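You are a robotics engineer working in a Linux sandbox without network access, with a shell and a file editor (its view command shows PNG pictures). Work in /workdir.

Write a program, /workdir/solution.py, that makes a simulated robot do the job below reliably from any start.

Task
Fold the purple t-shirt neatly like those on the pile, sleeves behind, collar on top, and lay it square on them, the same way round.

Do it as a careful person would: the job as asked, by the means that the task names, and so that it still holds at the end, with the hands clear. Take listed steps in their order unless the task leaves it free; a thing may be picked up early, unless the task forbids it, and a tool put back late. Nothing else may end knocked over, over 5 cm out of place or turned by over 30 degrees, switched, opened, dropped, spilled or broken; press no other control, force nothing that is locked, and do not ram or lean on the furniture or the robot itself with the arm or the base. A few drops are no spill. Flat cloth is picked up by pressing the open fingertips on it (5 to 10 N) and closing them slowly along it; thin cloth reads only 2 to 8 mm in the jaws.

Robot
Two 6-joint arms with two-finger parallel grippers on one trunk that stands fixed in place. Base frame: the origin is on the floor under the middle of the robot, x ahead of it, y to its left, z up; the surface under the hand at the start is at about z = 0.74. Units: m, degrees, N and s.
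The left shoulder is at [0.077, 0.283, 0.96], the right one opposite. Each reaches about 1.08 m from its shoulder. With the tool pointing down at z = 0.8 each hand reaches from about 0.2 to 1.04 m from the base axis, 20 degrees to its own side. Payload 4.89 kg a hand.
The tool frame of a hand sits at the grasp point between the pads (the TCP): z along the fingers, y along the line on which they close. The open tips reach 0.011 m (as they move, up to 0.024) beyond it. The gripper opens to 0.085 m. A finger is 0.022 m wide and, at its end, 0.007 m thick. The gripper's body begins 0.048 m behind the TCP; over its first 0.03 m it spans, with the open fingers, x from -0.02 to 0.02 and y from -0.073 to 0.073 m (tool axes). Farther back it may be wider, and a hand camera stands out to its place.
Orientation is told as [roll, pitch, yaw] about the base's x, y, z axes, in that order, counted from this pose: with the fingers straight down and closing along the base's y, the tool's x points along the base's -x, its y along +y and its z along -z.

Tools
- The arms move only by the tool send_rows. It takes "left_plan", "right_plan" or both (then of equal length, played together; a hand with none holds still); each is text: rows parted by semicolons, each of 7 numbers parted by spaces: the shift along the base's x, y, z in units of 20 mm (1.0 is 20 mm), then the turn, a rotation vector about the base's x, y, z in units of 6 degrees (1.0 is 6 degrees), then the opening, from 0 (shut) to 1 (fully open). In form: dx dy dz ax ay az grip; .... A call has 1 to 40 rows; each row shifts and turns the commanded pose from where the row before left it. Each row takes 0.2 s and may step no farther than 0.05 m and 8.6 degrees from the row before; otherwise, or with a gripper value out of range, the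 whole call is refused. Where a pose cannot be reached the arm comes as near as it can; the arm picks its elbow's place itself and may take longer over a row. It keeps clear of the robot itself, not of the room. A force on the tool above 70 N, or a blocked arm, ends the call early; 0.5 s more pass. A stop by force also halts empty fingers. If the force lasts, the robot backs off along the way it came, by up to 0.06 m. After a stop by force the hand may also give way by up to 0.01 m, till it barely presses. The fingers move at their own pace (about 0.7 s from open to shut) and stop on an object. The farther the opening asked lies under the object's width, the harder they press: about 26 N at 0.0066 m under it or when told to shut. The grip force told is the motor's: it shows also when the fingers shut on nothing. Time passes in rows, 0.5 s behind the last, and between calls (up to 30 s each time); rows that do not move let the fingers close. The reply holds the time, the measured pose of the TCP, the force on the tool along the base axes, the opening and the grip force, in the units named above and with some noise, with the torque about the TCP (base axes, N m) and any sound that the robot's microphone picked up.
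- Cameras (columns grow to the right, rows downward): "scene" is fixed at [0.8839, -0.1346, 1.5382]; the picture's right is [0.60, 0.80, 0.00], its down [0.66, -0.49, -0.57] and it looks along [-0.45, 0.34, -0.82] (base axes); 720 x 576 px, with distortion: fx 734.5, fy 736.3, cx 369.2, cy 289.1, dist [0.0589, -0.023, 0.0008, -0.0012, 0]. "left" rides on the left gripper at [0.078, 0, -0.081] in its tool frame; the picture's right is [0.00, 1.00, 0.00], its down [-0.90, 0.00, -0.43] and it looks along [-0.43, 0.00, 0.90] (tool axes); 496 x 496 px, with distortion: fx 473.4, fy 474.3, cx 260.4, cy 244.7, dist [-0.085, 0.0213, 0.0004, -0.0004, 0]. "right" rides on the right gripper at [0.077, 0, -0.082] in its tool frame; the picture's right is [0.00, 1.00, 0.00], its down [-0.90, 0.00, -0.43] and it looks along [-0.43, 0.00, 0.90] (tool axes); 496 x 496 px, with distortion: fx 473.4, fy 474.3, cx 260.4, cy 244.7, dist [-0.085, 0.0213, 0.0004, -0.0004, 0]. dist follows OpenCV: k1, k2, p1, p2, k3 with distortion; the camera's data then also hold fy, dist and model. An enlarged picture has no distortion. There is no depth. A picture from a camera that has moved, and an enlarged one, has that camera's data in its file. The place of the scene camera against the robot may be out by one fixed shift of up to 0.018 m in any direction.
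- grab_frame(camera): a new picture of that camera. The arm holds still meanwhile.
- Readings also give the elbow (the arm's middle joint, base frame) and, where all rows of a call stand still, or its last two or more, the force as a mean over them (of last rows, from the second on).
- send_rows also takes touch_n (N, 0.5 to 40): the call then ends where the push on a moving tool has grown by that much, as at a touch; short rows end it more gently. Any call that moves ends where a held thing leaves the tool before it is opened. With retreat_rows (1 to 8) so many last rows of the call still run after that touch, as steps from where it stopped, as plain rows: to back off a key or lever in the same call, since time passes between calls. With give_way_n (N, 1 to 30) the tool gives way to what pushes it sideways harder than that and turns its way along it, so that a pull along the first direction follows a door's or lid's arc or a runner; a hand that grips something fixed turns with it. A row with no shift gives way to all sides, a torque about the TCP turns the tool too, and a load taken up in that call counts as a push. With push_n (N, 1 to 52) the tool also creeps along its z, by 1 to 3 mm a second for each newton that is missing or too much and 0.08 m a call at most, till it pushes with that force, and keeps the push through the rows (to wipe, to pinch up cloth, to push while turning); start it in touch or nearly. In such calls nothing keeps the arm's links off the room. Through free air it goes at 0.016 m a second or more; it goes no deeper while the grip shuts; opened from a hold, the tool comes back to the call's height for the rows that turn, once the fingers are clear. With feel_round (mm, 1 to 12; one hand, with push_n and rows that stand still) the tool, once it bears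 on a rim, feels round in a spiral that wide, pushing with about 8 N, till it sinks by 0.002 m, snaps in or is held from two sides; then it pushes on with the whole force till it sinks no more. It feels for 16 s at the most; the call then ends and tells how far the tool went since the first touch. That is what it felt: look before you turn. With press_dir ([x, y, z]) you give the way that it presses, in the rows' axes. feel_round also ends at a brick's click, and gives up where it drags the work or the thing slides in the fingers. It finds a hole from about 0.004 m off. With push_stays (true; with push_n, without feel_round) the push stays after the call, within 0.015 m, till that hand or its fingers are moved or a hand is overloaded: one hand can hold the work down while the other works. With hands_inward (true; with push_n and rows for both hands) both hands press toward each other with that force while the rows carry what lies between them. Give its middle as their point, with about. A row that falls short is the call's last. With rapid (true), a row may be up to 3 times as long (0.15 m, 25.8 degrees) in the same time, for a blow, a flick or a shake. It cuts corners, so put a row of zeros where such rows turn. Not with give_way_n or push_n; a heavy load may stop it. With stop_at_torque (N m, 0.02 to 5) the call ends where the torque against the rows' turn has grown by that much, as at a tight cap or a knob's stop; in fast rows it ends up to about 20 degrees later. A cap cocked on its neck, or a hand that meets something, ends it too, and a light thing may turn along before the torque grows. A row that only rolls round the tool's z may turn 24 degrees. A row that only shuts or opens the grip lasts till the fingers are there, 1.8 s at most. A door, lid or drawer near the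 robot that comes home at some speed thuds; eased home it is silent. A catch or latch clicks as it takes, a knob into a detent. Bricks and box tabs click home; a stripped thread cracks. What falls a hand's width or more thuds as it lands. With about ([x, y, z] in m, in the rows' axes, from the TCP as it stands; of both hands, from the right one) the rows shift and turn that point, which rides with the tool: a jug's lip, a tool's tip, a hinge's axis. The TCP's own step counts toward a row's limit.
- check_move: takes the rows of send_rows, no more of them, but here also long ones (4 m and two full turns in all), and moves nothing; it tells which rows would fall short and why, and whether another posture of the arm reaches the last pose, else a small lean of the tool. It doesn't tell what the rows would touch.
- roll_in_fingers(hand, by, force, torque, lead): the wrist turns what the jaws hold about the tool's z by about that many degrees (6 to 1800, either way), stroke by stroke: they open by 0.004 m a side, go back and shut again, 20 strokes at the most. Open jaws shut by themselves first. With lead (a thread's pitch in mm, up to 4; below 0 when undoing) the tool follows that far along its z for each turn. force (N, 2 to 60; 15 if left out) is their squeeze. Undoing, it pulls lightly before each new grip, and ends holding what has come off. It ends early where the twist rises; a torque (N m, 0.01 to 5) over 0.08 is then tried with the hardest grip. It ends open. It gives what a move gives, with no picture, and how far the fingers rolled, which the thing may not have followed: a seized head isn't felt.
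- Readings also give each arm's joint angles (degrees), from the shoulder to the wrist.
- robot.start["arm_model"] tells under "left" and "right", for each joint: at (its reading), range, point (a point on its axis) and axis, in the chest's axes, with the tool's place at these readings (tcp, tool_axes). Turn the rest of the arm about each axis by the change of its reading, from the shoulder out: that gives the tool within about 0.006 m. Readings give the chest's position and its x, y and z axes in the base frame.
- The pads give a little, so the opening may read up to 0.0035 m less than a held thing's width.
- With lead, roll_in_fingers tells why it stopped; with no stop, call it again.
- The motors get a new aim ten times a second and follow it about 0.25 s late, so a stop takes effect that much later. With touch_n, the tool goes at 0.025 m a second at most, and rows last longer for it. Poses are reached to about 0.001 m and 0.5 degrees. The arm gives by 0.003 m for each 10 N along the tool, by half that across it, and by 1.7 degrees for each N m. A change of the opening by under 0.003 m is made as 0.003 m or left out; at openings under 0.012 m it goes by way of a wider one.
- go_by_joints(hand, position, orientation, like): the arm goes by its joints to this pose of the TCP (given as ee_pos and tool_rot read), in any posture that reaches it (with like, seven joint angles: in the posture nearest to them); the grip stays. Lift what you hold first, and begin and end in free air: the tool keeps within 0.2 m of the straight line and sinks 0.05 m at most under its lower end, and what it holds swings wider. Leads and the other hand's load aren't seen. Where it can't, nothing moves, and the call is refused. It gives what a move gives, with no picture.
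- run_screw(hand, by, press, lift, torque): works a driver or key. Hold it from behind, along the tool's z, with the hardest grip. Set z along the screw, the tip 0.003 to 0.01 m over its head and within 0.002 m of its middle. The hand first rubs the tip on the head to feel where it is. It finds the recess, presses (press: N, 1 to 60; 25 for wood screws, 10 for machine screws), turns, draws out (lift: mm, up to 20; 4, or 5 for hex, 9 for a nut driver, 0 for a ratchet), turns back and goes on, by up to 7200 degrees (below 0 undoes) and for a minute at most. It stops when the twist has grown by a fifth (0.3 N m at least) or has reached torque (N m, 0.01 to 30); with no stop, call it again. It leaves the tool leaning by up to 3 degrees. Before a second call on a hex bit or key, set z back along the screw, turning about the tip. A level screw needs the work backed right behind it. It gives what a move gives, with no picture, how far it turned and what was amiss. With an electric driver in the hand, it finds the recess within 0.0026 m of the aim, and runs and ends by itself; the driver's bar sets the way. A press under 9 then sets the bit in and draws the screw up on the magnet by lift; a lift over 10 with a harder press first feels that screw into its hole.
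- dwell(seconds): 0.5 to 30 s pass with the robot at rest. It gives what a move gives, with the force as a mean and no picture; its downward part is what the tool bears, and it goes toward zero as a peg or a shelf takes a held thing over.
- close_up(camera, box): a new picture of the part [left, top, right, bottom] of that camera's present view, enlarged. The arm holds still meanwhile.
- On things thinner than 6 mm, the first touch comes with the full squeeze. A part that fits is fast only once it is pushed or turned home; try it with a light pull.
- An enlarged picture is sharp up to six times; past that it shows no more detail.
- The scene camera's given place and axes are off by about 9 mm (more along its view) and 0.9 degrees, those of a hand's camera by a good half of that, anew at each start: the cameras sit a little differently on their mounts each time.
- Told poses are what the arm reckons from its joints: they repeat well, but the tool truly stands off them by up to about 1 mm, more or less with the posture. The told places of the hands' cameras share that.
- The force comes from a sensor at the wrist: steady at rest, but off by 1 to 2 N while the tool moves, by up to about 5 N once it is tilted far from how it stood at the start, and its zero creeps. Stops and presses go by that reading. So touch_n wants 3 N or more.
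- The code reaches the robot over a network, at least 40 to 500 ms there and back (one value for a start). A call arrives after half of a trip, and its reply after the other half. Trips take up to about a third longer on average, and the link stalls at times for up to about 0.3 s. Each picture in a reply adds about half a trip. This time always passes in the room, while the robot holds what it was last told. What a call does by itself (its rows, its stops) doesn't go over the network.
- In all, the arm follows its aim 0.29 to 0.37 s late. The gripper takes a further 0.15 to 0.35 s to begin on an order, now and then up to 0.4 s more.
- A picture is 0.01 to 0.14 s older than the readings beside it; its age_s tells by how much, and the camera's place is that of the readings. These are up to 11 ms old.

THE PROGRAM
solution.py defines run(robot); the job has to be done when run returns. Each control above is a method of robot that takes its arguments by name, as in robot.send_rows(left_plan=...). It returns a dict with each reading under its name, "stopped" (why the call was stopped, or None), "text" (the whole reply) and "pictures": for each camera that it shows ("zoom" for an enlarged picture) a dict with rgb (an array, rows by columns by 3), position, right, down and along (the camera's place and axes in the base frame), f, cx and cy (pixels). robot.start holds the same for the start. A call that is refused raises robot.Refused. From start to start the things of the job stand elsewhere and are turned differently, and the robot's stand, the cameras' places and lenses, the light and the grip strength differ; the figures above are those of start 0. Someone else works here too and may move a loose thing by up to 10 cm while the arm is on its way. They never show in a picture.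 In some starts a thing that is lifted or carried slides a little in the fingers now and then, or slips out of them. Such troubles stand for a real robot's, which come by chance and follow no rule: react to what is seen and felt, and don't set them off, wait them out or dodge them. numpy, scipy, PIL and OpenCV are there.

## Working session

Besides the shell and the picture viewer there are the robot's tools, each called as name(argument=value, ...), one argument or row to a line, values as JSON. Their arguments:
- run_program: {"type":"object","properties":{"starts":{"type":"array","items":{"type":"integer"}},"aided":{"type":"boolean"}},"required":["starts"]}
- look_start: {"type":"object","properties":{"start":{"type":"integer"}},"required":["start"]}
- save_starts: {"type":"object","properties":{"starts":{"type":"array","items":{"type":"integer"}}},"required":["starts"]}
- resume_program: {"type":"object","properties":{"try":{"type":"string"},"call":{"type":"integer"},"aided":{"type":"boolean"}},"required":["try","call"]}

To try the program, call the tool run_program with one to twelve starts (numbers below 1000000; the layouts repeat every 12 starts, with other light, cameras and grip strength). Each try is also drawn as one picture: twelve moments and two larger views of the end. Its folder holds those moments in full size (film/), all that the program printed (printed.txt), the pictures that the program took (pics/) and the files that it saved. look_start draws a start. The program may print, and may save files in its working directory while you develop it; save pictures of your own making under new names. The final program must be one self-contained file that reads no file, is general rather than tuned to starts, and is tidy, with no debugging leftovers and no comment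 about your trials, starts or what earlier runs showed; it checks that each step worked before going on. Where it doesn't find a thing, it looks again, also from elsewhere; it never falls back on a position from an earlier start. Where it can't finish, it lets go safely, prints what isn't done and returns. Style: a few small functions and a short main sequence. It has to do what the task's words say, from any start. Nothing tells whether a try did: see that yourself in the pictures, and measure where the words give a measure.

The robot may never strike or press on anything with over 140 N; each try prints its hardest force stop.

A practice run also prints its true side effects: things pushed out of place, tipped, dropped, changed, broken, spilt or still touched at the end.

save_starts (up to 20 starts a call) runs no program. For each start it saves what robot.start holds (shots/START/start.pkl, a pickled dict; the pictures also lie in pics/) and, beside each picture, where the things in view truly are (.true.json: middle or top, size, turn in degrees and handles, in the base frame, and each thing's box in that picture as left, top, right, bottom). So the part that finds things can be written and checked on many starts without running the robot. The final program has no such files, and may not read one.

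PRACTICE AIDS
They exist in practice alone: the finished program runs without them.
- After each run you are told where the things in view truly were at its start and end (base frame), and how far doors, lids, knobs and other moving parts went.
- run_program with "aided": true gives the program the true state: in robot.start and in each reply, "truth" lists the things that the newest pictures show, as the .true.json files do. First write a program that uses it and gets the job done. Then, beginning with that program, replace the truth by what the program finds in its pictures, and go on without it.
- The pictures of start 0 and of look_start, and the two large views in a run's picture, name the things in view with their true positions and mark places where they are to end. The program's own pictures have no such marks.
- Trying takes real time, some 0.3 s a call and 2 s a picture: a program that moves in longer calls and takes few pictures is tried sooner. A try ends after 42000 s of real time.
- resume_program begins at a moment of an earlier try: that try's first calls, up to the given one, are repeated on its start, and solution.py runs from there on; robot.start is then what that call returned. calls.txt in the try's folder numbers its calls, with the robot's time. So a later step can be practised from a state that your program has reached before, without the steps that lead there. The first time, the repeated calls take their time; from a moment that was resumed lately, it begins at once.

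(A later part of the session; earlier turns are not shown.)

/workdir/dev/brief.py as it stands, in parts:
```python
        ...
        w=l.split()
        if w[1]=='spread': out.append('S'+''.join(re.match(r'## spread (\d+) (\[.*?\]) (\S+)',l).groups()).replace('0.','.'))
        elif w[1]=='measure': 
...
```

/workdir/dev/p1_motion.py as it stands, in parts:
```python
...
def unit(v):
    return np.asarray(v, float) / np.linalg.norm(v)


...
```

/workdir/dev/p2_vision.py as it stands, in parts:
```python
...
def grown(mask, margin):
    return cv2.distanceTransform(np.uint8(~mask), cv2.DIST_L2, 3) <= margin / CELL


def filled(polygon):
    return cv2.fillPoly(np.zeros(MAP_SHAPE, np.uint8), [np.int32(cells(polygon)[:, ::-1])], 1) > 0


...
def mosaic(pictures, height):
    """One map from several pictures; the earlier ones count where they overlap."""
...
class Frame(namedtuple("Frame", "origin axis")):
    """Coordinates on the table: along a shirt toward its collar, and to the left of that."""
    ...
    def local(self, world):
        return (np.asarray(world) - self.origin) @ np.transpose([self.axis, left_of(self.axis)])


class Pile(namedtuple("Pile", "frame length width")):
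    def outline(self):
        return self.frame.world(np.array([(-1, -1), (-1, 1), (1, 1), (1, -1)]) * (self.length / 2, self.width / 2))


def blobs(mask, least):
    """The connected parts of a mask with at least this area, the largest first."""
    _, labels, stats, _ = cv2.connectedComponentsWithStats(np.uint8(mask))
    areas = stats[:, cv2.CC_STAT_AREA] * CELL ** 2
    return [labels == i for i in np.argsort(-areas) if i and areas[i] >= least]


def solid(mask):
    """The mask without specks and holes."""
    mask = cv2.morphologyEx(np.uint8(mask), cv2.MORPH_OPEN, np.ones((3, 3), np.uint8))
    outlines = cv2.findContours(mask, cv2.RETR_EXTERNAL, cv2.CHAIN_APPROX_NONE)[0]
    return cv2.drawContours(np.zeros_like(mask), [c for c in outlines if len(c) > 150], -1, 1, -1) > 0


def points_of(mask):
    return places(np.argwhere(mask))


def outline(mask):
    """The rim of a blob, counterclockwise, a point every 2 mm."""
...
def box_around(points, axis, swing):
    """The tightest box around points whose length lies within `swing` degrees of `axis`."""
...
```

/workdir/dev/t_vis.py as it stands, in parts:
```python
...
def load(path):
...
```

run_program(
  starts=[216,217,218,219,220,221,222,223,224,225,226,227],
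  aided=true,
)

```text
start 216: the program ran to its end; ended at 559 s after 240 calls; force stops 0; side effects: none; picture: runs/020_start216/film.png
truly, at the start (base frame, m): purple t-shirt middle [0.683, 0.095, 0.766], its own corners (two of the hem, then the upper outer ends) [[0.702, 0.094, 0.741], [0.652, 0.138, 0.741], [0.62, 0.166, 0.745], [0.768, 0.045, 0.741]], the middle of its top edge [0.647, 0.204, 0.741], 24% lying open; folded purple t-shirt middle [0.53, -0.288, 0.771], turned -84.0 degrees; folded purple t-shirt middle [0.542, -0.279, 0.75], turned -86.0 degrees
truly, at the end (base frame, m): purple t-shirt middle [0.631, 0.078, 0.746], its own corners (two of the hem, then the upper outer ends) [[0.848, 0.22, 0.746], [0.861, -0.059, 0.745], [0.595, -0.089, 0.744], [0.493, 0.255, 0.75]], the middle of its top edge [0.424, 0.057, 0.742], 87% lying open; folded purple t-shirt middle [0.53, -0.288, 0.771], turned -84.0 degrees; folded purple t-shirt middle [0.542, -0.279, 0.75], turned -86.0 degrees
Not done: the shirt does not lie neatly folded on the pile (the shirt did not come to lie flat).

start 217: the program ran to its end; ended at 241 s after 114 calls; force stops 0; side effects: none; picture: runs/020_start217/film.png
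truly, at the start (base frame, m): purple t-shirt middle [0.747, 0.123, 0.766], its own corners (two of the hem, then the upper outer ends) [[0.766, 0.124, 0.741], [0.711, 0.162, 0.741], [0.676, 0.185, 0.745], [0.838, 0.084, 0.741]], the middle of its top edge [0.698, 0.227, 0.741], 24% lying open; folded purple t-shirt middle [0.783, -0.168, 0.771], turned -57.0 degrees; folded purple t-shirt middle [0.788, -0.163, 0.75], turned -60.0 degrees
truly, at the end (base frame, m): purple t-shirt middle [0.728, 0.141, 0.745], its own corners (two of the hem, then the upper outer ends) [[0.947, 0.289, 0.752], [0.938, -0.014, 0.742], [0.636, -0.038, 0.741], [0.614, 0.36, 0.752]], the middle of its top edge [0.529, 0.133, 0.742], 90% lying open

start 218: the program ran to its end; ended at 439 s after 176 calls; force stops 0; side effects: none; picture: runs/020_start218/film.png
truly, at the start (base frame, m): purple t-shirt middle [0.566, -0.033, 0.766], its own corners (two of the hem, then the upper outer ends) [[0.582, -0.043, 0.741], [0.56, 0.02, 0.741], [0.545, 0.059, 0.745], [0.617, -0.118, 0.741]], the middle of its top edge [0.587, 0.08, 0.741], 24% lying open; folded purple t-shirt middle [0.516, -0.263, 0.771], turned -109.0 degrees; folded purple t-shirt middle [0.525, -0.26, 0.75], turned -112.0 degrees
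truly, at the end (base frame, m): purple t-shirt middle [0.616, 0.131, 0.747], its own corners (two of the hem, then the upper outer ends) [[0.839, 0.287, 0.747], [0.836, 0.009, 0.743], [0.54, -0.003, 0.741], [0.483, 0.244, 0.762]], the middle of its top edge [0.422, 0.122, 0.742], 85% lying open; folded purple t-shirt middle [0.516, -0.263, 0.771], turned -109.0 degrees; folded purple t-shirt middle [0.525, -0.26, 0.75], turned -112.0 degrees

start 219: the program ran to its end; ended at 560 s after 215 calls; force stops 0; side effects: none; picture: runs/020_start219/film.png
truly, at the start (base frame, m): purple t-shirt middle [0.67, 0.031, 0.766], its own corners (two of the hem, then the upper outer ends) [[0.686, 0.019, 0.741], [0.669, 0.084, 0.741], [0.658, 0.125, 0.745], [0.713, -0.058, 0.741]], the middle of its top edge [0.702, 0.141, 0.741], 24% lying open; folded purple t-shirt middle [0.626, -0.251, 0.771], turned -87.0 degrees; folded purple t-shirt middle [0.638, -0.245, 0.75], turned -89.0 degrees
truly, at the end (base frame, m): purple t-shirt middle [0.69, 0.102, 0.745], its own corners (two of the hem, then the upper outer ends) [[0.911, 0.253, 0.746], [0.914, -0.049, 0.747], [0.609, -0.057, 0.741], [0.565, 0.324, 0.746]], the middle of its top edge [0.492, 0.081, 0.747], 90% lying open
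Not done: the shirt does not lie neatly folded on the pile (the shirt did not come to lie flat).

start 220: the program ran to its end; ended at 390 s after 181 calls; force stops 0; side effects: none; picture: runs/020_start220/film.png
truly, at the start (base frame, m): purple t-shirt middle [0.604, 0.044, 0.766], its own corners (two of the hem, then the upper outer ends) [[0.623, 0.04, 0.741], [0.581, 0.092, 0.741], [0.554, 0.125, 0.745], [0.68, -0.019, 0.741]], the middle of its top edge [0.588, 0.158, 0.741], 24% lying open; folded purple t-shirt middle [0.567, -0.243, 0.771], turned -83.0 degrees; folded purple t-shirt middle [0.579, -0.233, 0.75], turned -86.0 degrees
truly, at the end (base frame, m): purple t-shirt middle [0.616, 0.105, 0.745], its own corners (two of the hem, then the upper outer ends) [[0.85, 0.221, 0.749], [0.828, -0.064, 0.749], [0.537, -0.051, 0.741], [0.534, 0.263, 0.741]], the middle of its top edge [0.421, 0.125, 0.742], 90% lying open; folded purple t-shirt middle [0.567, -0.243, 0.771], turned -83.0 degrees

start 221: the program ran to its end; ended at 410 s after 193 calls; force stops 0; side effects: none; picture: runs/020_start221/film.png
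truly, at the start (base frame, m): purple t-shirt middle [0.587, -0.306, 0.766], its own corners (two of the hem, then the upper outer ends) [[0.606, -0.307, 0.741], [0.559, -0.26, 0.741], [0.528, -0.231, 0.745], [0.67, -0.36, 0.741]], the middle of its top edge [0.558, -0.194, 0.741], 24% lying open; folded purple t-shirt middle [0.512, -0.6, 0.771], turned -100.0 degrees; folded purple t-shirt middle [0.522, -0.602, 0.75], turned -103.0 degrees
truly, at the end (base frame, m): purple t-shirt middle [0.611, -0.006, 0.744], its own corners (two of the hem, then the upper outer ends) [[0.837, 0.124, 0.752], [0.818, -0.12, 0.741], [0.488, -0.091, 0.753], [0.509, 0.232, 0.749]], the middle of its top edge [0.412, -0.006, 0.742], 90% lying open; folded purple t-shirt middle [0.512, -0.599, 0.771], turned -100.0 degrees

start 222: the program ran to its end; ended at 491 s after 210 calls; force stops 0; side effects: none; picture: runs/020_start222/film.png
truly, at the start (base frame, m): purple t-shirt middle [0.657, 0.128, 0.766], its own corners (two of the hem, then the upper outer ends) [[0.672, 0.116, 0.741], [0.659, 0.182, 0.741], [0.651, 0.223, 0.745], [0.695, 0.037, 0.741]], the middle of its top edge [0.696, 0.237, 0.741], 24% lying open; folded purple t-shirt middle [0.566, -0.235, 0.771], turned -103.0 degrees; folded purple t-shirt middle [0.576, -0.235, 0.75], turned -106.0 degrees
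truly, at the end (base frame, m): purple t-shirt middle [0.634, 0.146, 0.744], its own corners (two of the hem, then the upper outer ends) [[0.837, 0.328, 0.742], [0.82, 0.057, 0.748], [0.564, -0.05, 0.741], [0.524, 0.29, 0.741]], the middle of its top edge [0.439, 0.125, 0.742], 92% lying open; folded purple t-shirt middle [0.566, -0.235, 0.771], turned -103.0 degrees
Not done: the shirt does not lie neatly folded on the pile (the shirt did not come to lie flat).

start 223: the program ran to its end; ended at 462 s after 206 calls; force stops 0; side effects: none; picture: runs/020_start223/film.png
truly, at the start (base frame, m): purple t-shirt middle [0.681, 0.134, 0.766], its own corners (two of the hem, then the upper outer ends) [[0.699, 0.13, 0.741], [0.656, 0.181, 0.741], [0.629, 0.213, 0.745], [0.758, 0.072, 0.741]], the middle of its top edge [0.661, 0.247, 0.741], 24% lying open; folded purple t-shirt middle [0.59, -0.363, 0.771], turned -66.0 degrees; folded purple t-shirt middle [0.597, -0.357, 0.75], turned -69.0 degrees
truly, at the end (base frame, m): purple t-shirt middle [0.686, 0.089, 0.745], its own corners (two of the hem, then the upper outer ends) [[0.905, 0.23, 0.752], [0.912, -0.057, 0.742], [0.619, -0.095, 0.741], [0.547, 0.254, 0.759]], the middle of its top edge [0.492, 0.091, 0.742], 91% lying open; folded purple t-shirt middle [0.59, -0.363, 0.771], turned -66.0 degrees; folded purple t-shirt middle [0.597, -0.357, 0.75], turned -69.0 degrees

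start 224: the program ran to its end; ended at 370 s after 170 calls; force stops 0; side effects: none; picture: runs/020_start224/film.png
truly, at the start (base frame, m): purple t-shirt middle [0.484, -0.038, 0.766], its own corners (two of the hem, then the upper outer ends) [[0.5, -0.048, 0.741], [0.478, 0.015, 0.741], [0.463, 0.054, 0.745], [0.535, -0.123, 0.741]], the middle of its top edge [0.505, 0.075, 0.741], 24% lying open; peg bowl middle [0.795, -0.55, 0.766], turned 90.0 degrees; folded purple t-shirt middle [0.384, -0.368, 0.771], turned -114.0 degrees; folded purple t-shirt middle [0.393, -0.363, 0.75], turned -116.0 degrees
truly, at the end (base frame, m): purple t-shirt middle [0.559, 0.061, 0.744], its own corners (two of the hem, then the upper outer ends) [[0.776, 0.181, 0.758], [0.782, -0.104, 0.743], [0.477, -0.074, 0.741], [0.416, 0.194, 0.751]], the middle of its top edge [0.358, 0.069, 0.742], 88% lying open; folded purple t-shirt middle [0.388, -0.37, 0.771], turned -113.0 degrees; folded purple t-shirt middle [0.397, -0.365, 0.75], turned -115.0 degrees

start 225: the program ran to its end; ended at 511 s after 215 calls; force stops 0; side effects: none; picture: runs/020_start225/film.png
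truly, at the start (base frame, m): purple t-shirt middle [0.675, 0.068, 0.766], its own corners (two of the hem, then the upper outer ends) [[0.692, 0.06, 0.741], [0.663, 0.12, 0.741], [0.645, 0.158, 0.745], [0.734, -0.011, 0.741]], the middle of its top edge [0.685, 0.183, 0.741], 24% lying open; folded purple t-shirt middle [0.576, -0.186, 0.771], turned -56.0 degrees; folded purple t-shirt middle [0.58, -0.18, 0.75], turned -58.0 degrees
truly, at the end (base frame, m): purple t-shirt middle [0.631, 0.321, 0.752], its own corners (two of the hem, then the upper outer ends) [[0.478, 0.214, 0.742], [0.664, 0.126, 0.742], [0.722, 0.326, 0.774], [0.554, 0.483, 0.754]], the middle of its top edge [0.703, 0.355, 0.774], 56% lying open
Not done: the shirt does not lie neatly folded on the pile (the shirt did not come to lie flat).

start 226: the program ran to its end; ended at 589 s after 239 calls; force stops 0; side effects: none; picture: runs/020_start226/film.png
truly, at the start (base frame, m): purple t-shirt middle [0.593, 0.094, 0.766], its own corners (two of the hem, then the upper outer ends) [[0.611, 0.088, 0.741], [0.574, 0.144, 0.741], [0.551, 0.179, 0.745], [0.662, 0.023, 0.741]], the middle of its top edge [0.587, 0.208, 0.741], 24% lying open; folded purple t-shirt middle [0.507, -0.297, 0.771], turned -87.0 degrees; folded purple t-shirt middle [0.518, -0.292, 0.75], turned -90.0 degrees
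truly, at the end (base frame, m): purple t-shirt middle [0.551, 0.162, 0.745], its own corners (two of the hem, then the upper outer ends) [[0.763, 0.189, 0.746], [0.719, -0.042, 0.744], [0.392, -0.042, 0.742], [0.464, 0.383, 0.748]], the middle of its top edge [0.369, 0.216, 0.742], 89% lying open; folded purple t-shirt middle [0.507, -0.297, 0.771], turned -87.0 degrees; folded purple t-shirt middle [0.518, -0.292, 0.75], turned -90.0 degrees
Not done: the shirt does not lie neatly folded on the pile (the shirt did not come to lie flat).

start 227: the program ran to its end; ended at 533 s after 212 calls; force stops 0; side effects: none; picture: runs/020_start227/film.png
truly, at the start (base frame, m): purple t-shirt middle [0.638, -0.04, 0.766], its own corners (two of the hem, then the upper outer ends) [[0.657, -0.04, 0.741], [0.606, 0.003, 0.741], [0.574, 0.03, 0.745], [0.724, -0.088, 0.741]], the middle of its top edge [0.6, 0.069, 0.741], 24% lying open; folded purple t-shirt middle [0.618, -0.321, 0.771], turned -80.0 degrees; folded purple t-shirt middle [0.629, -0.309, 0.75], turned -83.0 degrees
truly, at the end (base frame, m): purple t-shirt middle [0.553, 0.208, 0.751], its own corners (two of the hem, then the upper outer ends) [[0.745, 0.191, 0.742], [0.641, 0.155, 0.742], [0.478, 0.319, 0.741], [0.504, 0.098, 0.757]], the middle of its top edge [0.4, 0.122, 0.742], 51% lying open; folded purple t-shirt middle [0.618, -0.321, 0.771], turned -80.0 degrees
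Not done: the shirt does not lie neatly folded on the pile (the shirt did not come to lie flat).
```

```bash
cd /workdir/dev; for d in ../runs/020_start*; do echo -n "${d##*start}: "; grep "^##" $d/log.txt | grep -v "## table\|## side\|## hem\|## lift\|## over\|## done" | sed -E 's/Hold\(.*//; s/## spread //; s/## //; s/\{.*//; s/measure/m/; s/layers/L/' | cut -c1-72 | tr '\n' ';'; echo; done; python3 t_done.py 020
```

```text
216: 0 [-] tips58 ;1 [0.832 0.228 0.429 90] hem0 ;2 [0.855 0.241 0.456 -175] shoulders72 ;3 [0.748 0.268 0.384 80 UP] hem0F ;4 [0.893 0.278 0.449 175] flat None;m [ 0.434 0.194 0.972 174.249] [0.209 0. ];m [ 0.214 0.203 0.951 174.749] [0.096 0.004];stack (26, 0) ;L left 0 6.8;L right 0 6.4;final [-0.042 -0.021 0.043] [-0.104 -0.117] [0.108 0.098];mishap the shirt hangs over the edge of the pile;offpile 0;1 [-] tips58 ;2 [- UP] edge0F ;3 [0.833 0.233 0.447 175] hem0 ;4 [0.829 0.255 0.444 175] shoulders72 ;5 [0.755 0.283 0.376 65 UP] hem0F ;6 [0.840 0.288 0.432 180] shoulders72 ;7 [0.734 0.294 0.383 65 UP] hem0F ;
217: 0 [-] tips58 ;1 [0.851 0.291 0.414 85] hem0 ;2 [0.941 0.312 0.440 180] flat None;mishap a hand fell short of its goal;0 [0.740 0.222 0.439 180] hem0 ;1 [0.780 0.234 0.444 175] shoulders72 ;2 [0.655 0.243 0.373 70 UP] hem0F ;3 [0.927 0.301 0.442 180] flat None;
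218: 0 [-] tips58 ;1 [0.776 0.270 0.408 85] hem0 ;2 [0.899 0.290 0.429 180] flat None;m [ 4.150e-01 1.740e-01 9.790e-01 -1.775e+02] [0.2 0.011];m [ 0.234 0.181 0.968 -175.028] [0.107 0.006];stack (26, 0) ;L left 0 6.8;L right 0 6.5;final [-0.019 0.02 0.041] [-0.118 -0.091] [0.114 0.097];offpile 0;1 [- UP] tips58 ;2 [-] edge0 ;3 [0.862 0.303 0.426 180 UP] shoulders72 ;4 [0.708 0.299 0.375 85] hem0 ;5 [0.883 0.308 0.445 -175] flat None;
219: 0 [-] tips58 ;1 [0.817 0.256 0.423 85] hem0 ;2 [0.908 0.282 0.436 180] flat None;m [ 0.426 0.179 0.977 -175.774] [ 0.205 -0.007];m [ 0.222 0.187 0.989 171.226] [ 0.101 -0.008];stack (26, 0) ;L left 0 6.0;L right 0 6.8;final [-0.026 0.018 0.033] [-0.103 -0.105] [0.115 0.095];offpile 0;1 [- UP] tips58 ;2 [0.705 0.296 0.425 -24] shoulders72 ;3 [0.674 0.254 0.411 65] hem0 ;4 [0.811 0.270 0.432 180 UP] shoulders72 ;5 [0.754 0.262 0.372 90] hem0 ;6 [0.908 0.259 0.433 180] shoulders72 ;7 [0.750 0.309 0.352 70 UP] hem0F ;
220: 0 [-] tips58 ;1 [0.756 0.267 0.399 80] hem0 ;2 [0.906 0.308 0.450 -175] flat None;m [ 4.310e-01 1.700e-01 9.830e-01 -1.735e+02] [0.209 0.01 ];m [ 2.210e-01 1.720e-01 9.750e-01 -1.740e+02] [0.1 0.007];stack (26, 0) ;L left 0 7.0;L right 0 7.4;final [-0.021 0.009 0.042] [-0.103 -0.097] [0.121 0.089];offpile 0;1 [-] tips58 ;2 [- UP] tips58 ;3 [0.833 0.202 0.416 -59] shoulders72 ;4 [0.870 0.307 0.438 75] hem0 ;5 [0.935 0.293 0.441 175] flat None;
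221: 0 [-] tips58 ;1 [0.765 0.234 0.406 85] hem0 ;2 [0.916 0.295 0.439 170] flat None;m [4.180e-01 1.690e-01 9.540e-01 1.728e+02] [0.201 0.012];m [ 0.217 0.174 0.968 170.875] [0.098 0.013];stack (26, 0) ;L left 357 6.4;L right 0 6.8;final [-0.033 0.002 0.045] [-0.104 -0.09 ] [0.11 0.104];offpile 0;1 [- UP] tips58 ;2 [- UP] tips58 ;3 [-] edge0 ;4 [0.901 0.299 0.437 180 UP] shoulders72 ;5 [0.796 0.276 0.368 75] hem0 ;6 [0.904 0.274 0.447 175] flat None;
222: 0 [-] tips58 ;1 [0.768 0.271 0.399 70] hem0 ;2 [0.899 0.300 0.443 175] flat None;m [4.200e-01 1.680e-01 9.940e-01 1.793e+02] [0.204 0.009];m [ 2.190e-01 1.700e-01 9.790e-01 -1.791e+02] [0.099 0.007];stack (26, 0) ;L left 0 7.2;L right 0 6.8;final [-0.016 0.019 0.039] [-0.106 -0.087] [0.118 0.107];offpile 0;1 [- UP] tips58 ;2 [- UP] tips58 ;3 [-] edge0 ;mishap a hand fell short of its goal;4 [-] edge0F ;5 [0.886 0.222 0.448 175] hem0 ;6 [0.727 0.234 0.458 -14] shoulders72 ;7 [0.940 0.309 0.433 -105] hem0 ;
223: 0 [-] tips58 ;1 [0.793 0.235 0.410 85] hem0 ;2 [0.877 0.278 0.434 180] flat None;m [ 4.240e-01 1.670e-01 9.810e-01 -1.766e+02] [0.204 0.001];m [ 2.230e-01 1.750e-01 9.430e-01 -1.781e+02] [0.101 0.005];stack (26, 0) ;L left 0 6.8;L right 0 7.5;final [-0.021 0.008 0.04 ] [-0.103 -0.099] [0.12 0.086];offpile 0;1 [- UP] tips58 ;2 [0.717 0.298 0.418 -19 UP] hem0F ;mishap stopped in row 2 (right hand): the held thing left the tool; the ;3 [-] tips58 ;4 [-] tips58 ;5 [0.899 0.281 0.420 -50 UP] shoulders72 ;6 [0.898 0.304 0.431 75 UP] hem0F ;7 [0.919 0.308 0.434 180] flat None;
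224: 0 [-] tips58 ;1 [0.752 0.275 0.394 75] hem0 ;2 [0.915 0.303 0.438 180] flat None;m [ 4.240e-01 1.700e-01 9.960e-01 -1.774e+02] [0.205 0.002];m [2.150e-01 1.740e-01 9.800e-01 1.790e+02] [0.097 0.004];stack (26, 32) ;L left 0 7.6;L right 0 9.2;final [-0.016 -0. 0.043] [-0.1 -0.104] [0.121 0.088];offpile 0;1 [-] tips58 ;2 [- UP] tips58 ;3 [0.916 0.259 0.425 170] hem0 ;4 [0.906 0.306 0.435 180] flat None;
225: 0 [-] tips58 ;1 [0.832 0.302 0.418 85] hem0 ;2 [0.918 0.317 0.449 -175] flat None;m [ 0.434 0.185 0.952 -173.027] [ 0.21 -0.008];m [ 0.214 0.189 0.961 -174.027] [ 0.097 -0.013];stack (26, 0) ;L left 0 6.899;L right 0 7.6;final [-0.033 0.015 0.033] [-0.103 -0.111] [0.113 0.093];offpile 0;1 [-] tips58 ;2 [0.664 0.280 0.439 -19] shoulders72 ;3 [-] tips58 ;4 [0.632 0.294 0.422 130] hem0 ;5 [0.840 0.310 0.438 180] shoulders72 ;6 [0.713 0.277 0.367 65 UP] hem0F ;7 [0.858 0.301 0.434 180] shoulders72 ;
226: 0 [-] tips58 ;1 [0.786 0.275 0.427 85] hem0 ;2 [0.901 0.258 0.452 170] shoulders72 ;3 [0.780 0.260 0.374 65 UP] hem0F ;4 [0.915 0.296 0.445 -175] flat None;m [ 4.260e-01 1.700e-01 9.980e-01 -1.759e+02] [0.204 0.002];m [ 0.222 0.175 0.983 -172.919] [0.1 0.003];stack (26, 0) ;L left 0 5.899;L right 0 7.7;final [-0.026 -0.003 0.036] [-0.104 -0.107] [0.126 0.086];offpile 0;1 [- UP] tips58 ;2 [-] tips58 ;3 [-] edge0 ;4 [0.765 0.278 0.442 180] hem0 ;5 [0.805 0.289 0.447 180] shoulders72 ;mishap the cloth has slipped from the fingers;6 [-] tips58 ;7 [-] tips58 ;
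227: 0 [-] tips58 ;1 [0.792 0.303 0.407 75] hem0 ;2 [0.901 0.310 0.442 180] flat None;m [ 4.220e-01 1.720e-01 1.003e+00 -1.793e+02] [0.204 0.007];m [ 2.200e-01 1.750e-01 9.920e-01 -1.783e+02] [0.1 0.004];stack (26, 0) ;L left 0 6.5;L right 0 7.2;final [-0.035 0.011 0.038] [-0.105 -0.1 ] [0.106 0.089];offpile 0;1 [- UP] tips58 ;2 [0.663 0.223 0.419 20 UP] hem0F ;3 [0.665 0.234 0.412 175] shoulders0 ;4 [-] tips58 ;5 [-] edge0F ;6 [0.684 0.306 0.406 180] hem0 ;7 [0.715 0.312 0.413 -175] tips58 ;
```

View /tmp/a.png

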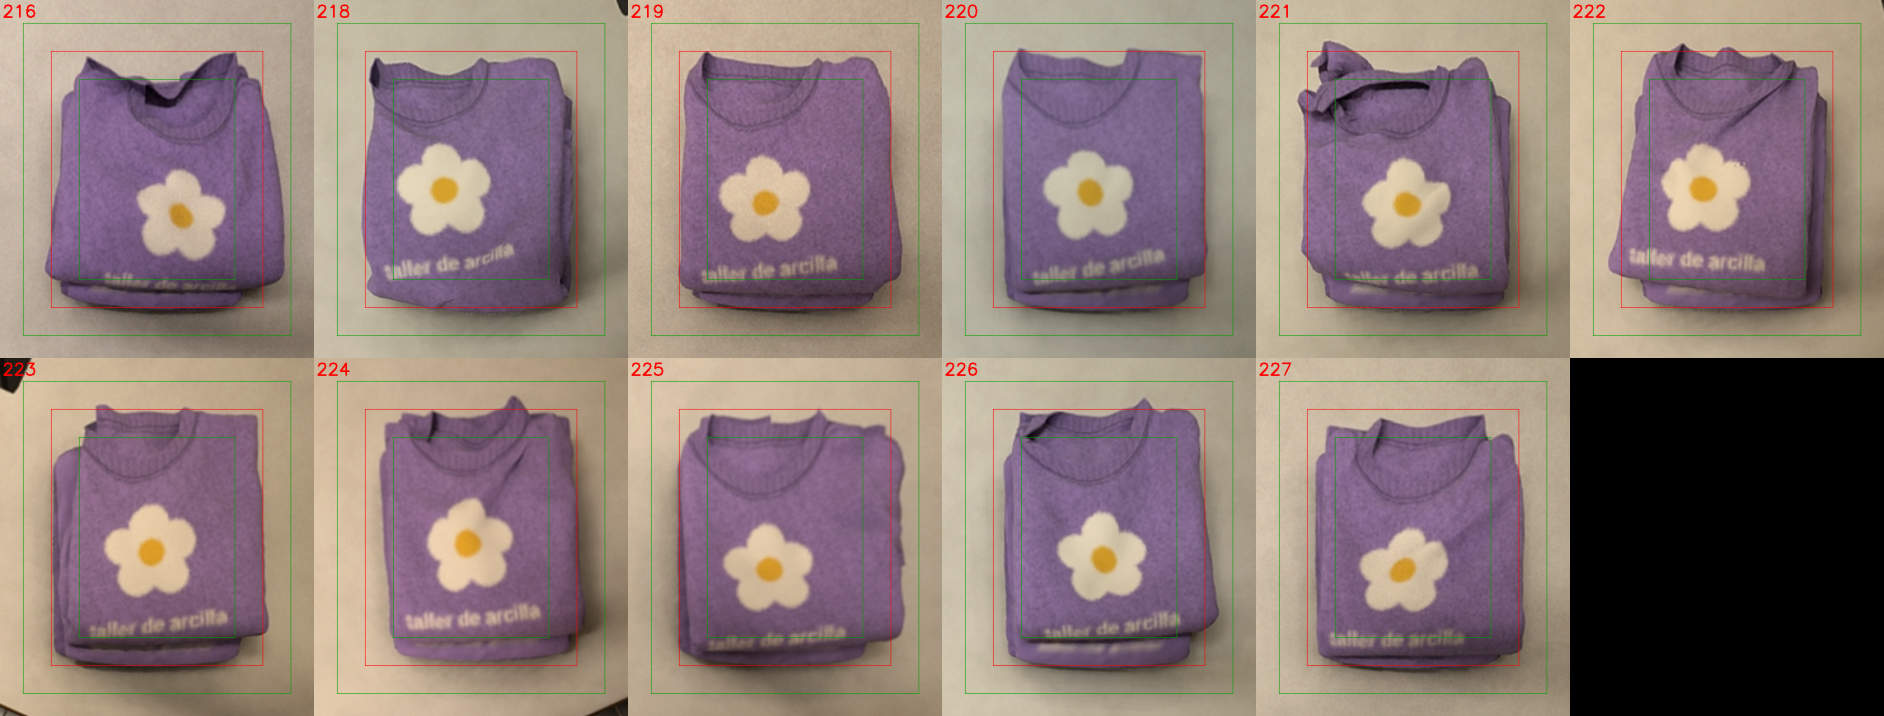

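```bash
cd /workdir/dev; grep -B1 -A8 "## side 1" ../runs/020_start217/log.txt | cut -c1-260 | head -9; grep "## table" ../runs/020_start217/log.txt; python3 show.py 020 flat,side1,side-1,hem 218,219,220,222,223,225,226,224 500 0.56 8
```

```text
## spread 2 [0.941 0.312 0.440 180] flat None
## side 1 {'left': ([0.018, 0.171]), 'right': ([0.259, 0.196])} {'left': ([0.920, 0.153]), 'right': ([0.679, 0.158])} Frame(origin=([0.938 , 0.168]), axis=([-0.999, -0.032]))
[63 send13 t=113.6 real=1183] l: [0.919, -0.0, 0.825] [0, -14, 2] F=[0.4, -0.2, -0.4] w=0.0374 r: [0.677, -0.033, 0.828] [-1, -21, 2] F=[0.0, -0.4, -1.4] w=0.0374 
[64 send2 t=114.9 real=1197] l: [0.92, -0.001, 0.774] [0, -14, 2] F=[0.6, -0.7, 0.1] w=0.0374 r: [0.678, -0.033, 0.773] [0, -21, 2] F=[-0.3, 0.2, -0.8] w=0.0374 
[65 send17 t=119.2 real=1352] l: [0.923, 0.012, 0.767] [0, -14, 3] F=[-0.3, -2.2, 7.1] w=0.0021 r: [0.681, -0.019, 0.767] [-1, -22, 3] F=[-0.3, -2.6, 7.7] w=0.0024 
[66 send10 t=122.0 real=1519] l: [0.914, 0.155, 0.774] [0, -14, 3] F=[0.1, -0.5, 0.7] w=0.0021 r: [0.67, 0.159, 0.775] [-1, -21, 3] F=[0.5, 0.0, -0.3] w=0.0024 
[67 send6 t=123.9 real=1593] l: [0.912, 0.196, 0.813] [0, -14, 3] F=[0.7, -0.3, -0.5] w=0.0252 r: [0.667, 0.199, 0.814] [-1, -20, 3] F=[0.3, -0.3, -1.7] w=0.0255 
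[68 send3 t=125.2 real=1597] l: [0.912, 0.196, 0.933] [0, -14, 3] F=[0.4, -0.5, -0.1] w=0.0252 r: [0.668, 0.199, 0.934] [-1, -20, 3] F=[0.2, -0.1, -1.6] w=0.0255 
[69 send16 t=129.2 real=1607] l: [0.666, 0.178, 1.238] [-1, 14, 0] F=[0.5, 0.1, -0.3] w=0.0851 r: [0.42, -0.419, 1.153] [0, 0, 0] F=[0.1, 0.5, -0.2] w=0.0851 
## table Pile(frame=Frame(origin=([ 0.779, -0.169]), axis=([0.844, 0.535])), length=(0.210), width=(0.177)) 0.774 0.449 0.649 [0.924 0.169 ]
```

View /tmp/a.png

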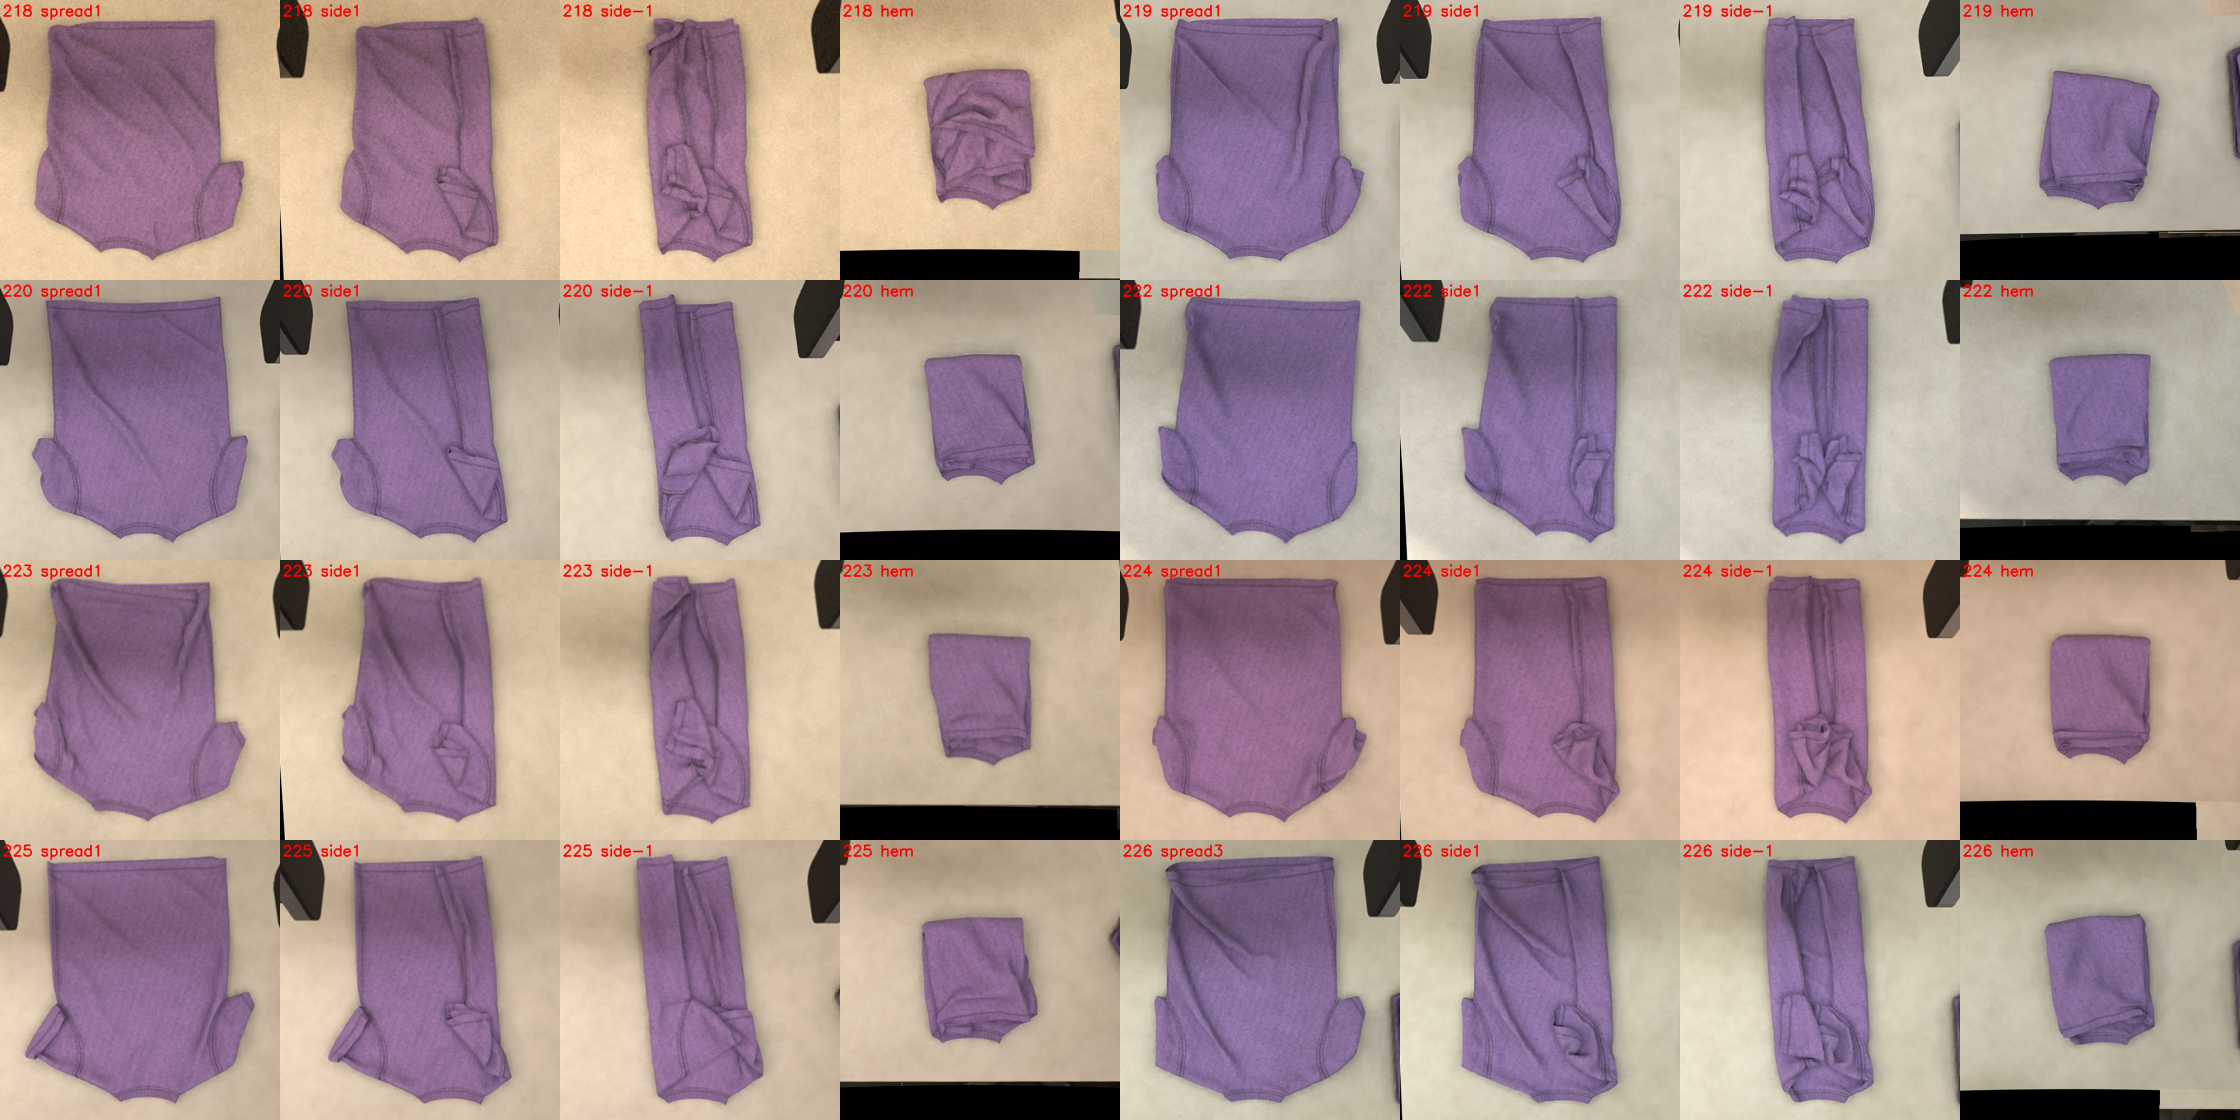

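```bash
cd /workdir/dev; cat > t_crease.py <<'E'
"""crease offsets from the true neck (right = first fold, left = second fold)"""
exec(open('/workdir/dev/t_vis.py').read()); exec(open('p3_task.py').read()); import re
def get(d,st,pm,h):
    fs=sorted(glob.glob(d+f'/v???_{st}_left.png')+glob.glob(d+f'/v???_{st}_right.png'))
    if not fs: return None,None
    P=[load(f[:-4]) for f in fs[:2]]; v=mosaic(P[:1] if st!='x' else P,h); B=blobs(solid(v.purple&~pm),0.012)
    t=[t for t in (P[0].get('truth') if isinstance(P[0].get('truth'),list) else []) if t['name']=='purple t-shirt']
    return B[0],np.array(t[0]['neck'][:2]) if t else None
for run in sys.argv[1].split(','):
  R=[]
  for d in sorted(glob.glob(f'/workdir/runs/{run}_start*'),key=lambda d:int(d.split('start')[-1])):
    L=open(d+'/log.txt').read().split('\n'); nums=lambda l:[float(x) for x in re.findall(r'-?\d+\.\d*(?:e[-+]\d+)?',l)]
    n=nums([l for l in L if l.startswith('## table')][0]); pm=grown(filled(Pile(Frame(np.array(n[:2]),unit(n[2:4])),n[4],n[5]).outline()),0.025)
    S=[nums(l) for l in L if l.startswith('## side')]
    s1,n1=get(d,'side1',pm,0.746); s2,n2=get(d,'side-1',pm,0.746)
    if s2 is None or n2 is None: continue
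    F1=Frame(np.array(S[0][8:10]),unit(S[0][10:12])); F2=Frame(np.array(S[1][8:10]),unit(S[1][10:12]))
    box=box_around(points_of(s2)[::5],F2.axis,16)[0]; loc=Frame(n2,box.axis).local(points_of(s2))
    e=[np.percentile(loc[abs(loc[:,0]+a)<0.01,1],[99.5,0.5])*(1,-1) for a in(0.045,0.1,0.16,0.37)]
    r=np.r_[F1.local(n1)[1],S[0][2:4],S[1][2:4],[x[0] for x in e],[x[1] for x in e],F2.local(n2)[1]-F2.local(n1)[1]]*1000; R.append(r)
    print(d[-3:],'neck %3d | sleeve R %3d %3d L %3d %3d | right %3d %3d %3d %3d | left %3d %3d %3d %3d | drag %d'%tuple(np.round(r)))
  print('mean',np.mean(R,0).round(),'\nsd  ',np.std(R,0).round())
E
python3 t_crease.py 019,020; grep -A4 "## side -1" ../runs/020_start217/log.txt | cut -c1-330 | head -6
```

```text
204 neck   8 | sleeve R 258 202 L 309 220 | right  82  78  73  73 | left 104 104 101  89 | drag -1
205 neck  -9 | sleeve R 267 195 L 256 199 | right 106 106 107 100 | left  74  71  65  70 | drag 24
206 neck  -4 | sleeve R 261 189 L 302 234 | right 101 101 100  95 | left  75  81  78  64 | drag 17
207 neck   7 | sleeve R 248 201 L 281 208 | right  98  96  89  82 | left  96  94  89  85 | drag 11
208 neck   7 | sleeve R 250 195 L 309 226 | right  92  95  91  82 | left  91  98  94  75 | drag 30
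209 neck   6 | sleeve R 249 194 L 297 222 | right  86  84  84  82 | left 101 103 101  95 | drag 32
210 neck -12 | sleeve R 296 181 L 319 217 | right 103 101  99  97 | left  73  80  80  74 | drag 33
211 neck -25 | sleeve R 277 191 L 242 203 | right 118 116 115 104 | left  61  59  55  55 | drag -2
212 neck  -3 | sleeve R 272 187 L 314 220 | right 106 103  98 100 | left  79  86  82  68 | drag 25
213 neck   8 | sleeve R 266 188 L 323 217 | right  93  89  86  86 | left  93  95  93  85 | drag 32
214 neck -16 | sleeve R 285 198 L 316 185 | right 125 112 112 115 | left  69  69  71  56 | drag 0
215 neck  -3 | sleeve R 274 197 L 294 189 | right  96  91  90  89 | left  77  79  81  78 | drag 28
mean [ -3. 267. 193. 297. 212. 100.  98.  95.  92.  83.  85.  82.  75.  19.] 
sd   [10. 14.  6. 24. 14. 12. 11. 12. 11. 13. 14. 14. 12. 13.]
216 neck  22 | sleeve R 294 184 L 302 200 | right  70  76  78  72 | left 109 116 119 107 | drag -1
218 neck -24 | sleeve R 267 190 L 304 186 | right 117 113 109 110 | left  53  58  62  57 | drag -1
219 neck  -8 | sleeve R 273 190 L 329 178 | right 115 121 118 110 | left  62  63  62  54 | drag 0
220 neck -20 | sleeve R 270 176 L 250 209 | right 110 109 104 108 | left  66  63  60  57 | drag -2
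221 neck  -7 | sleeve R 293 190 L 255 208 | right  95  96  96  87 | left  73  77  74  44 | drag -2
222 neck  -2 | sleeve R 318 163 L 309 182 | right  85  84  86  87 | left  80  79  81  71 | drag -1
223 neck -27 | sleeve R 278 196 L 298 183 | right 116 117 119 113 | left  43  47  50  43 | drag 3
224 neck   0 | sleeve R 278 196 L 273 188 | right  93  91  93  89 | left  79  76  74  77 | drag -2
225 neck  -7 | sleeve R 266 192 L 321 223 | right 122 117 107 105 | left  71  71  69  61 | drag -1
226 neck -17 | sleeve R 276 190 L 342 188 | right 102  98 101  98 | left  65  71  71  67 | drag 1
227 neck   6 | sleeve R 254 189 L 339 197 | right  83  84  80  79 | left  86  90  92  90 | drag -2
mean [ -8. 279. 187. 302. 195. 101. 100.  99.  96.  72.  74.  74.  66.  -1.] 
sd   [14. 17.  9. 30. 13. 16. 15. 13. 13. 17. 17. 18. 18.  1.]
## side -1 {'left': ([0.017, 0.141]), 'right': ([0.305, 0.230])} {'left': ([0.924, 0.214]), 'right': ([0.638, 0.128])} Frame(origin=([0.943, 0.170]), axis=([-0.999, -0.032]))
[71 send20 t=134.3 real=1622] l: [0.864, 0.282, 0.92] [-8, 3, 1] F=[0.7, -0.5, -0.3] w=0.0473 r: [0.577, 0.226, 0.892] [0, -29, 1] F=[0.1, -0.5, -2.0] w=0.0479 
## mishap a hand fell short of its goal
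[72 send3 t=136.0 real=1627] l: [0.864, 0.282, 0.94] [-8, 3, 1] F=[0.6, -0.3, -0.7] w=0.0423 r: [0.577, 0.227, 0.897] [0, -29, 1] F=[-0.1, -0.2, -2.4] w=0.043 
[73 send12 t=140.1 real=1637] l: [0.42, 0.42, 1.155] [0, 0, 0] F=[0.4, -0.3, -0.3] w=0.0851 
```

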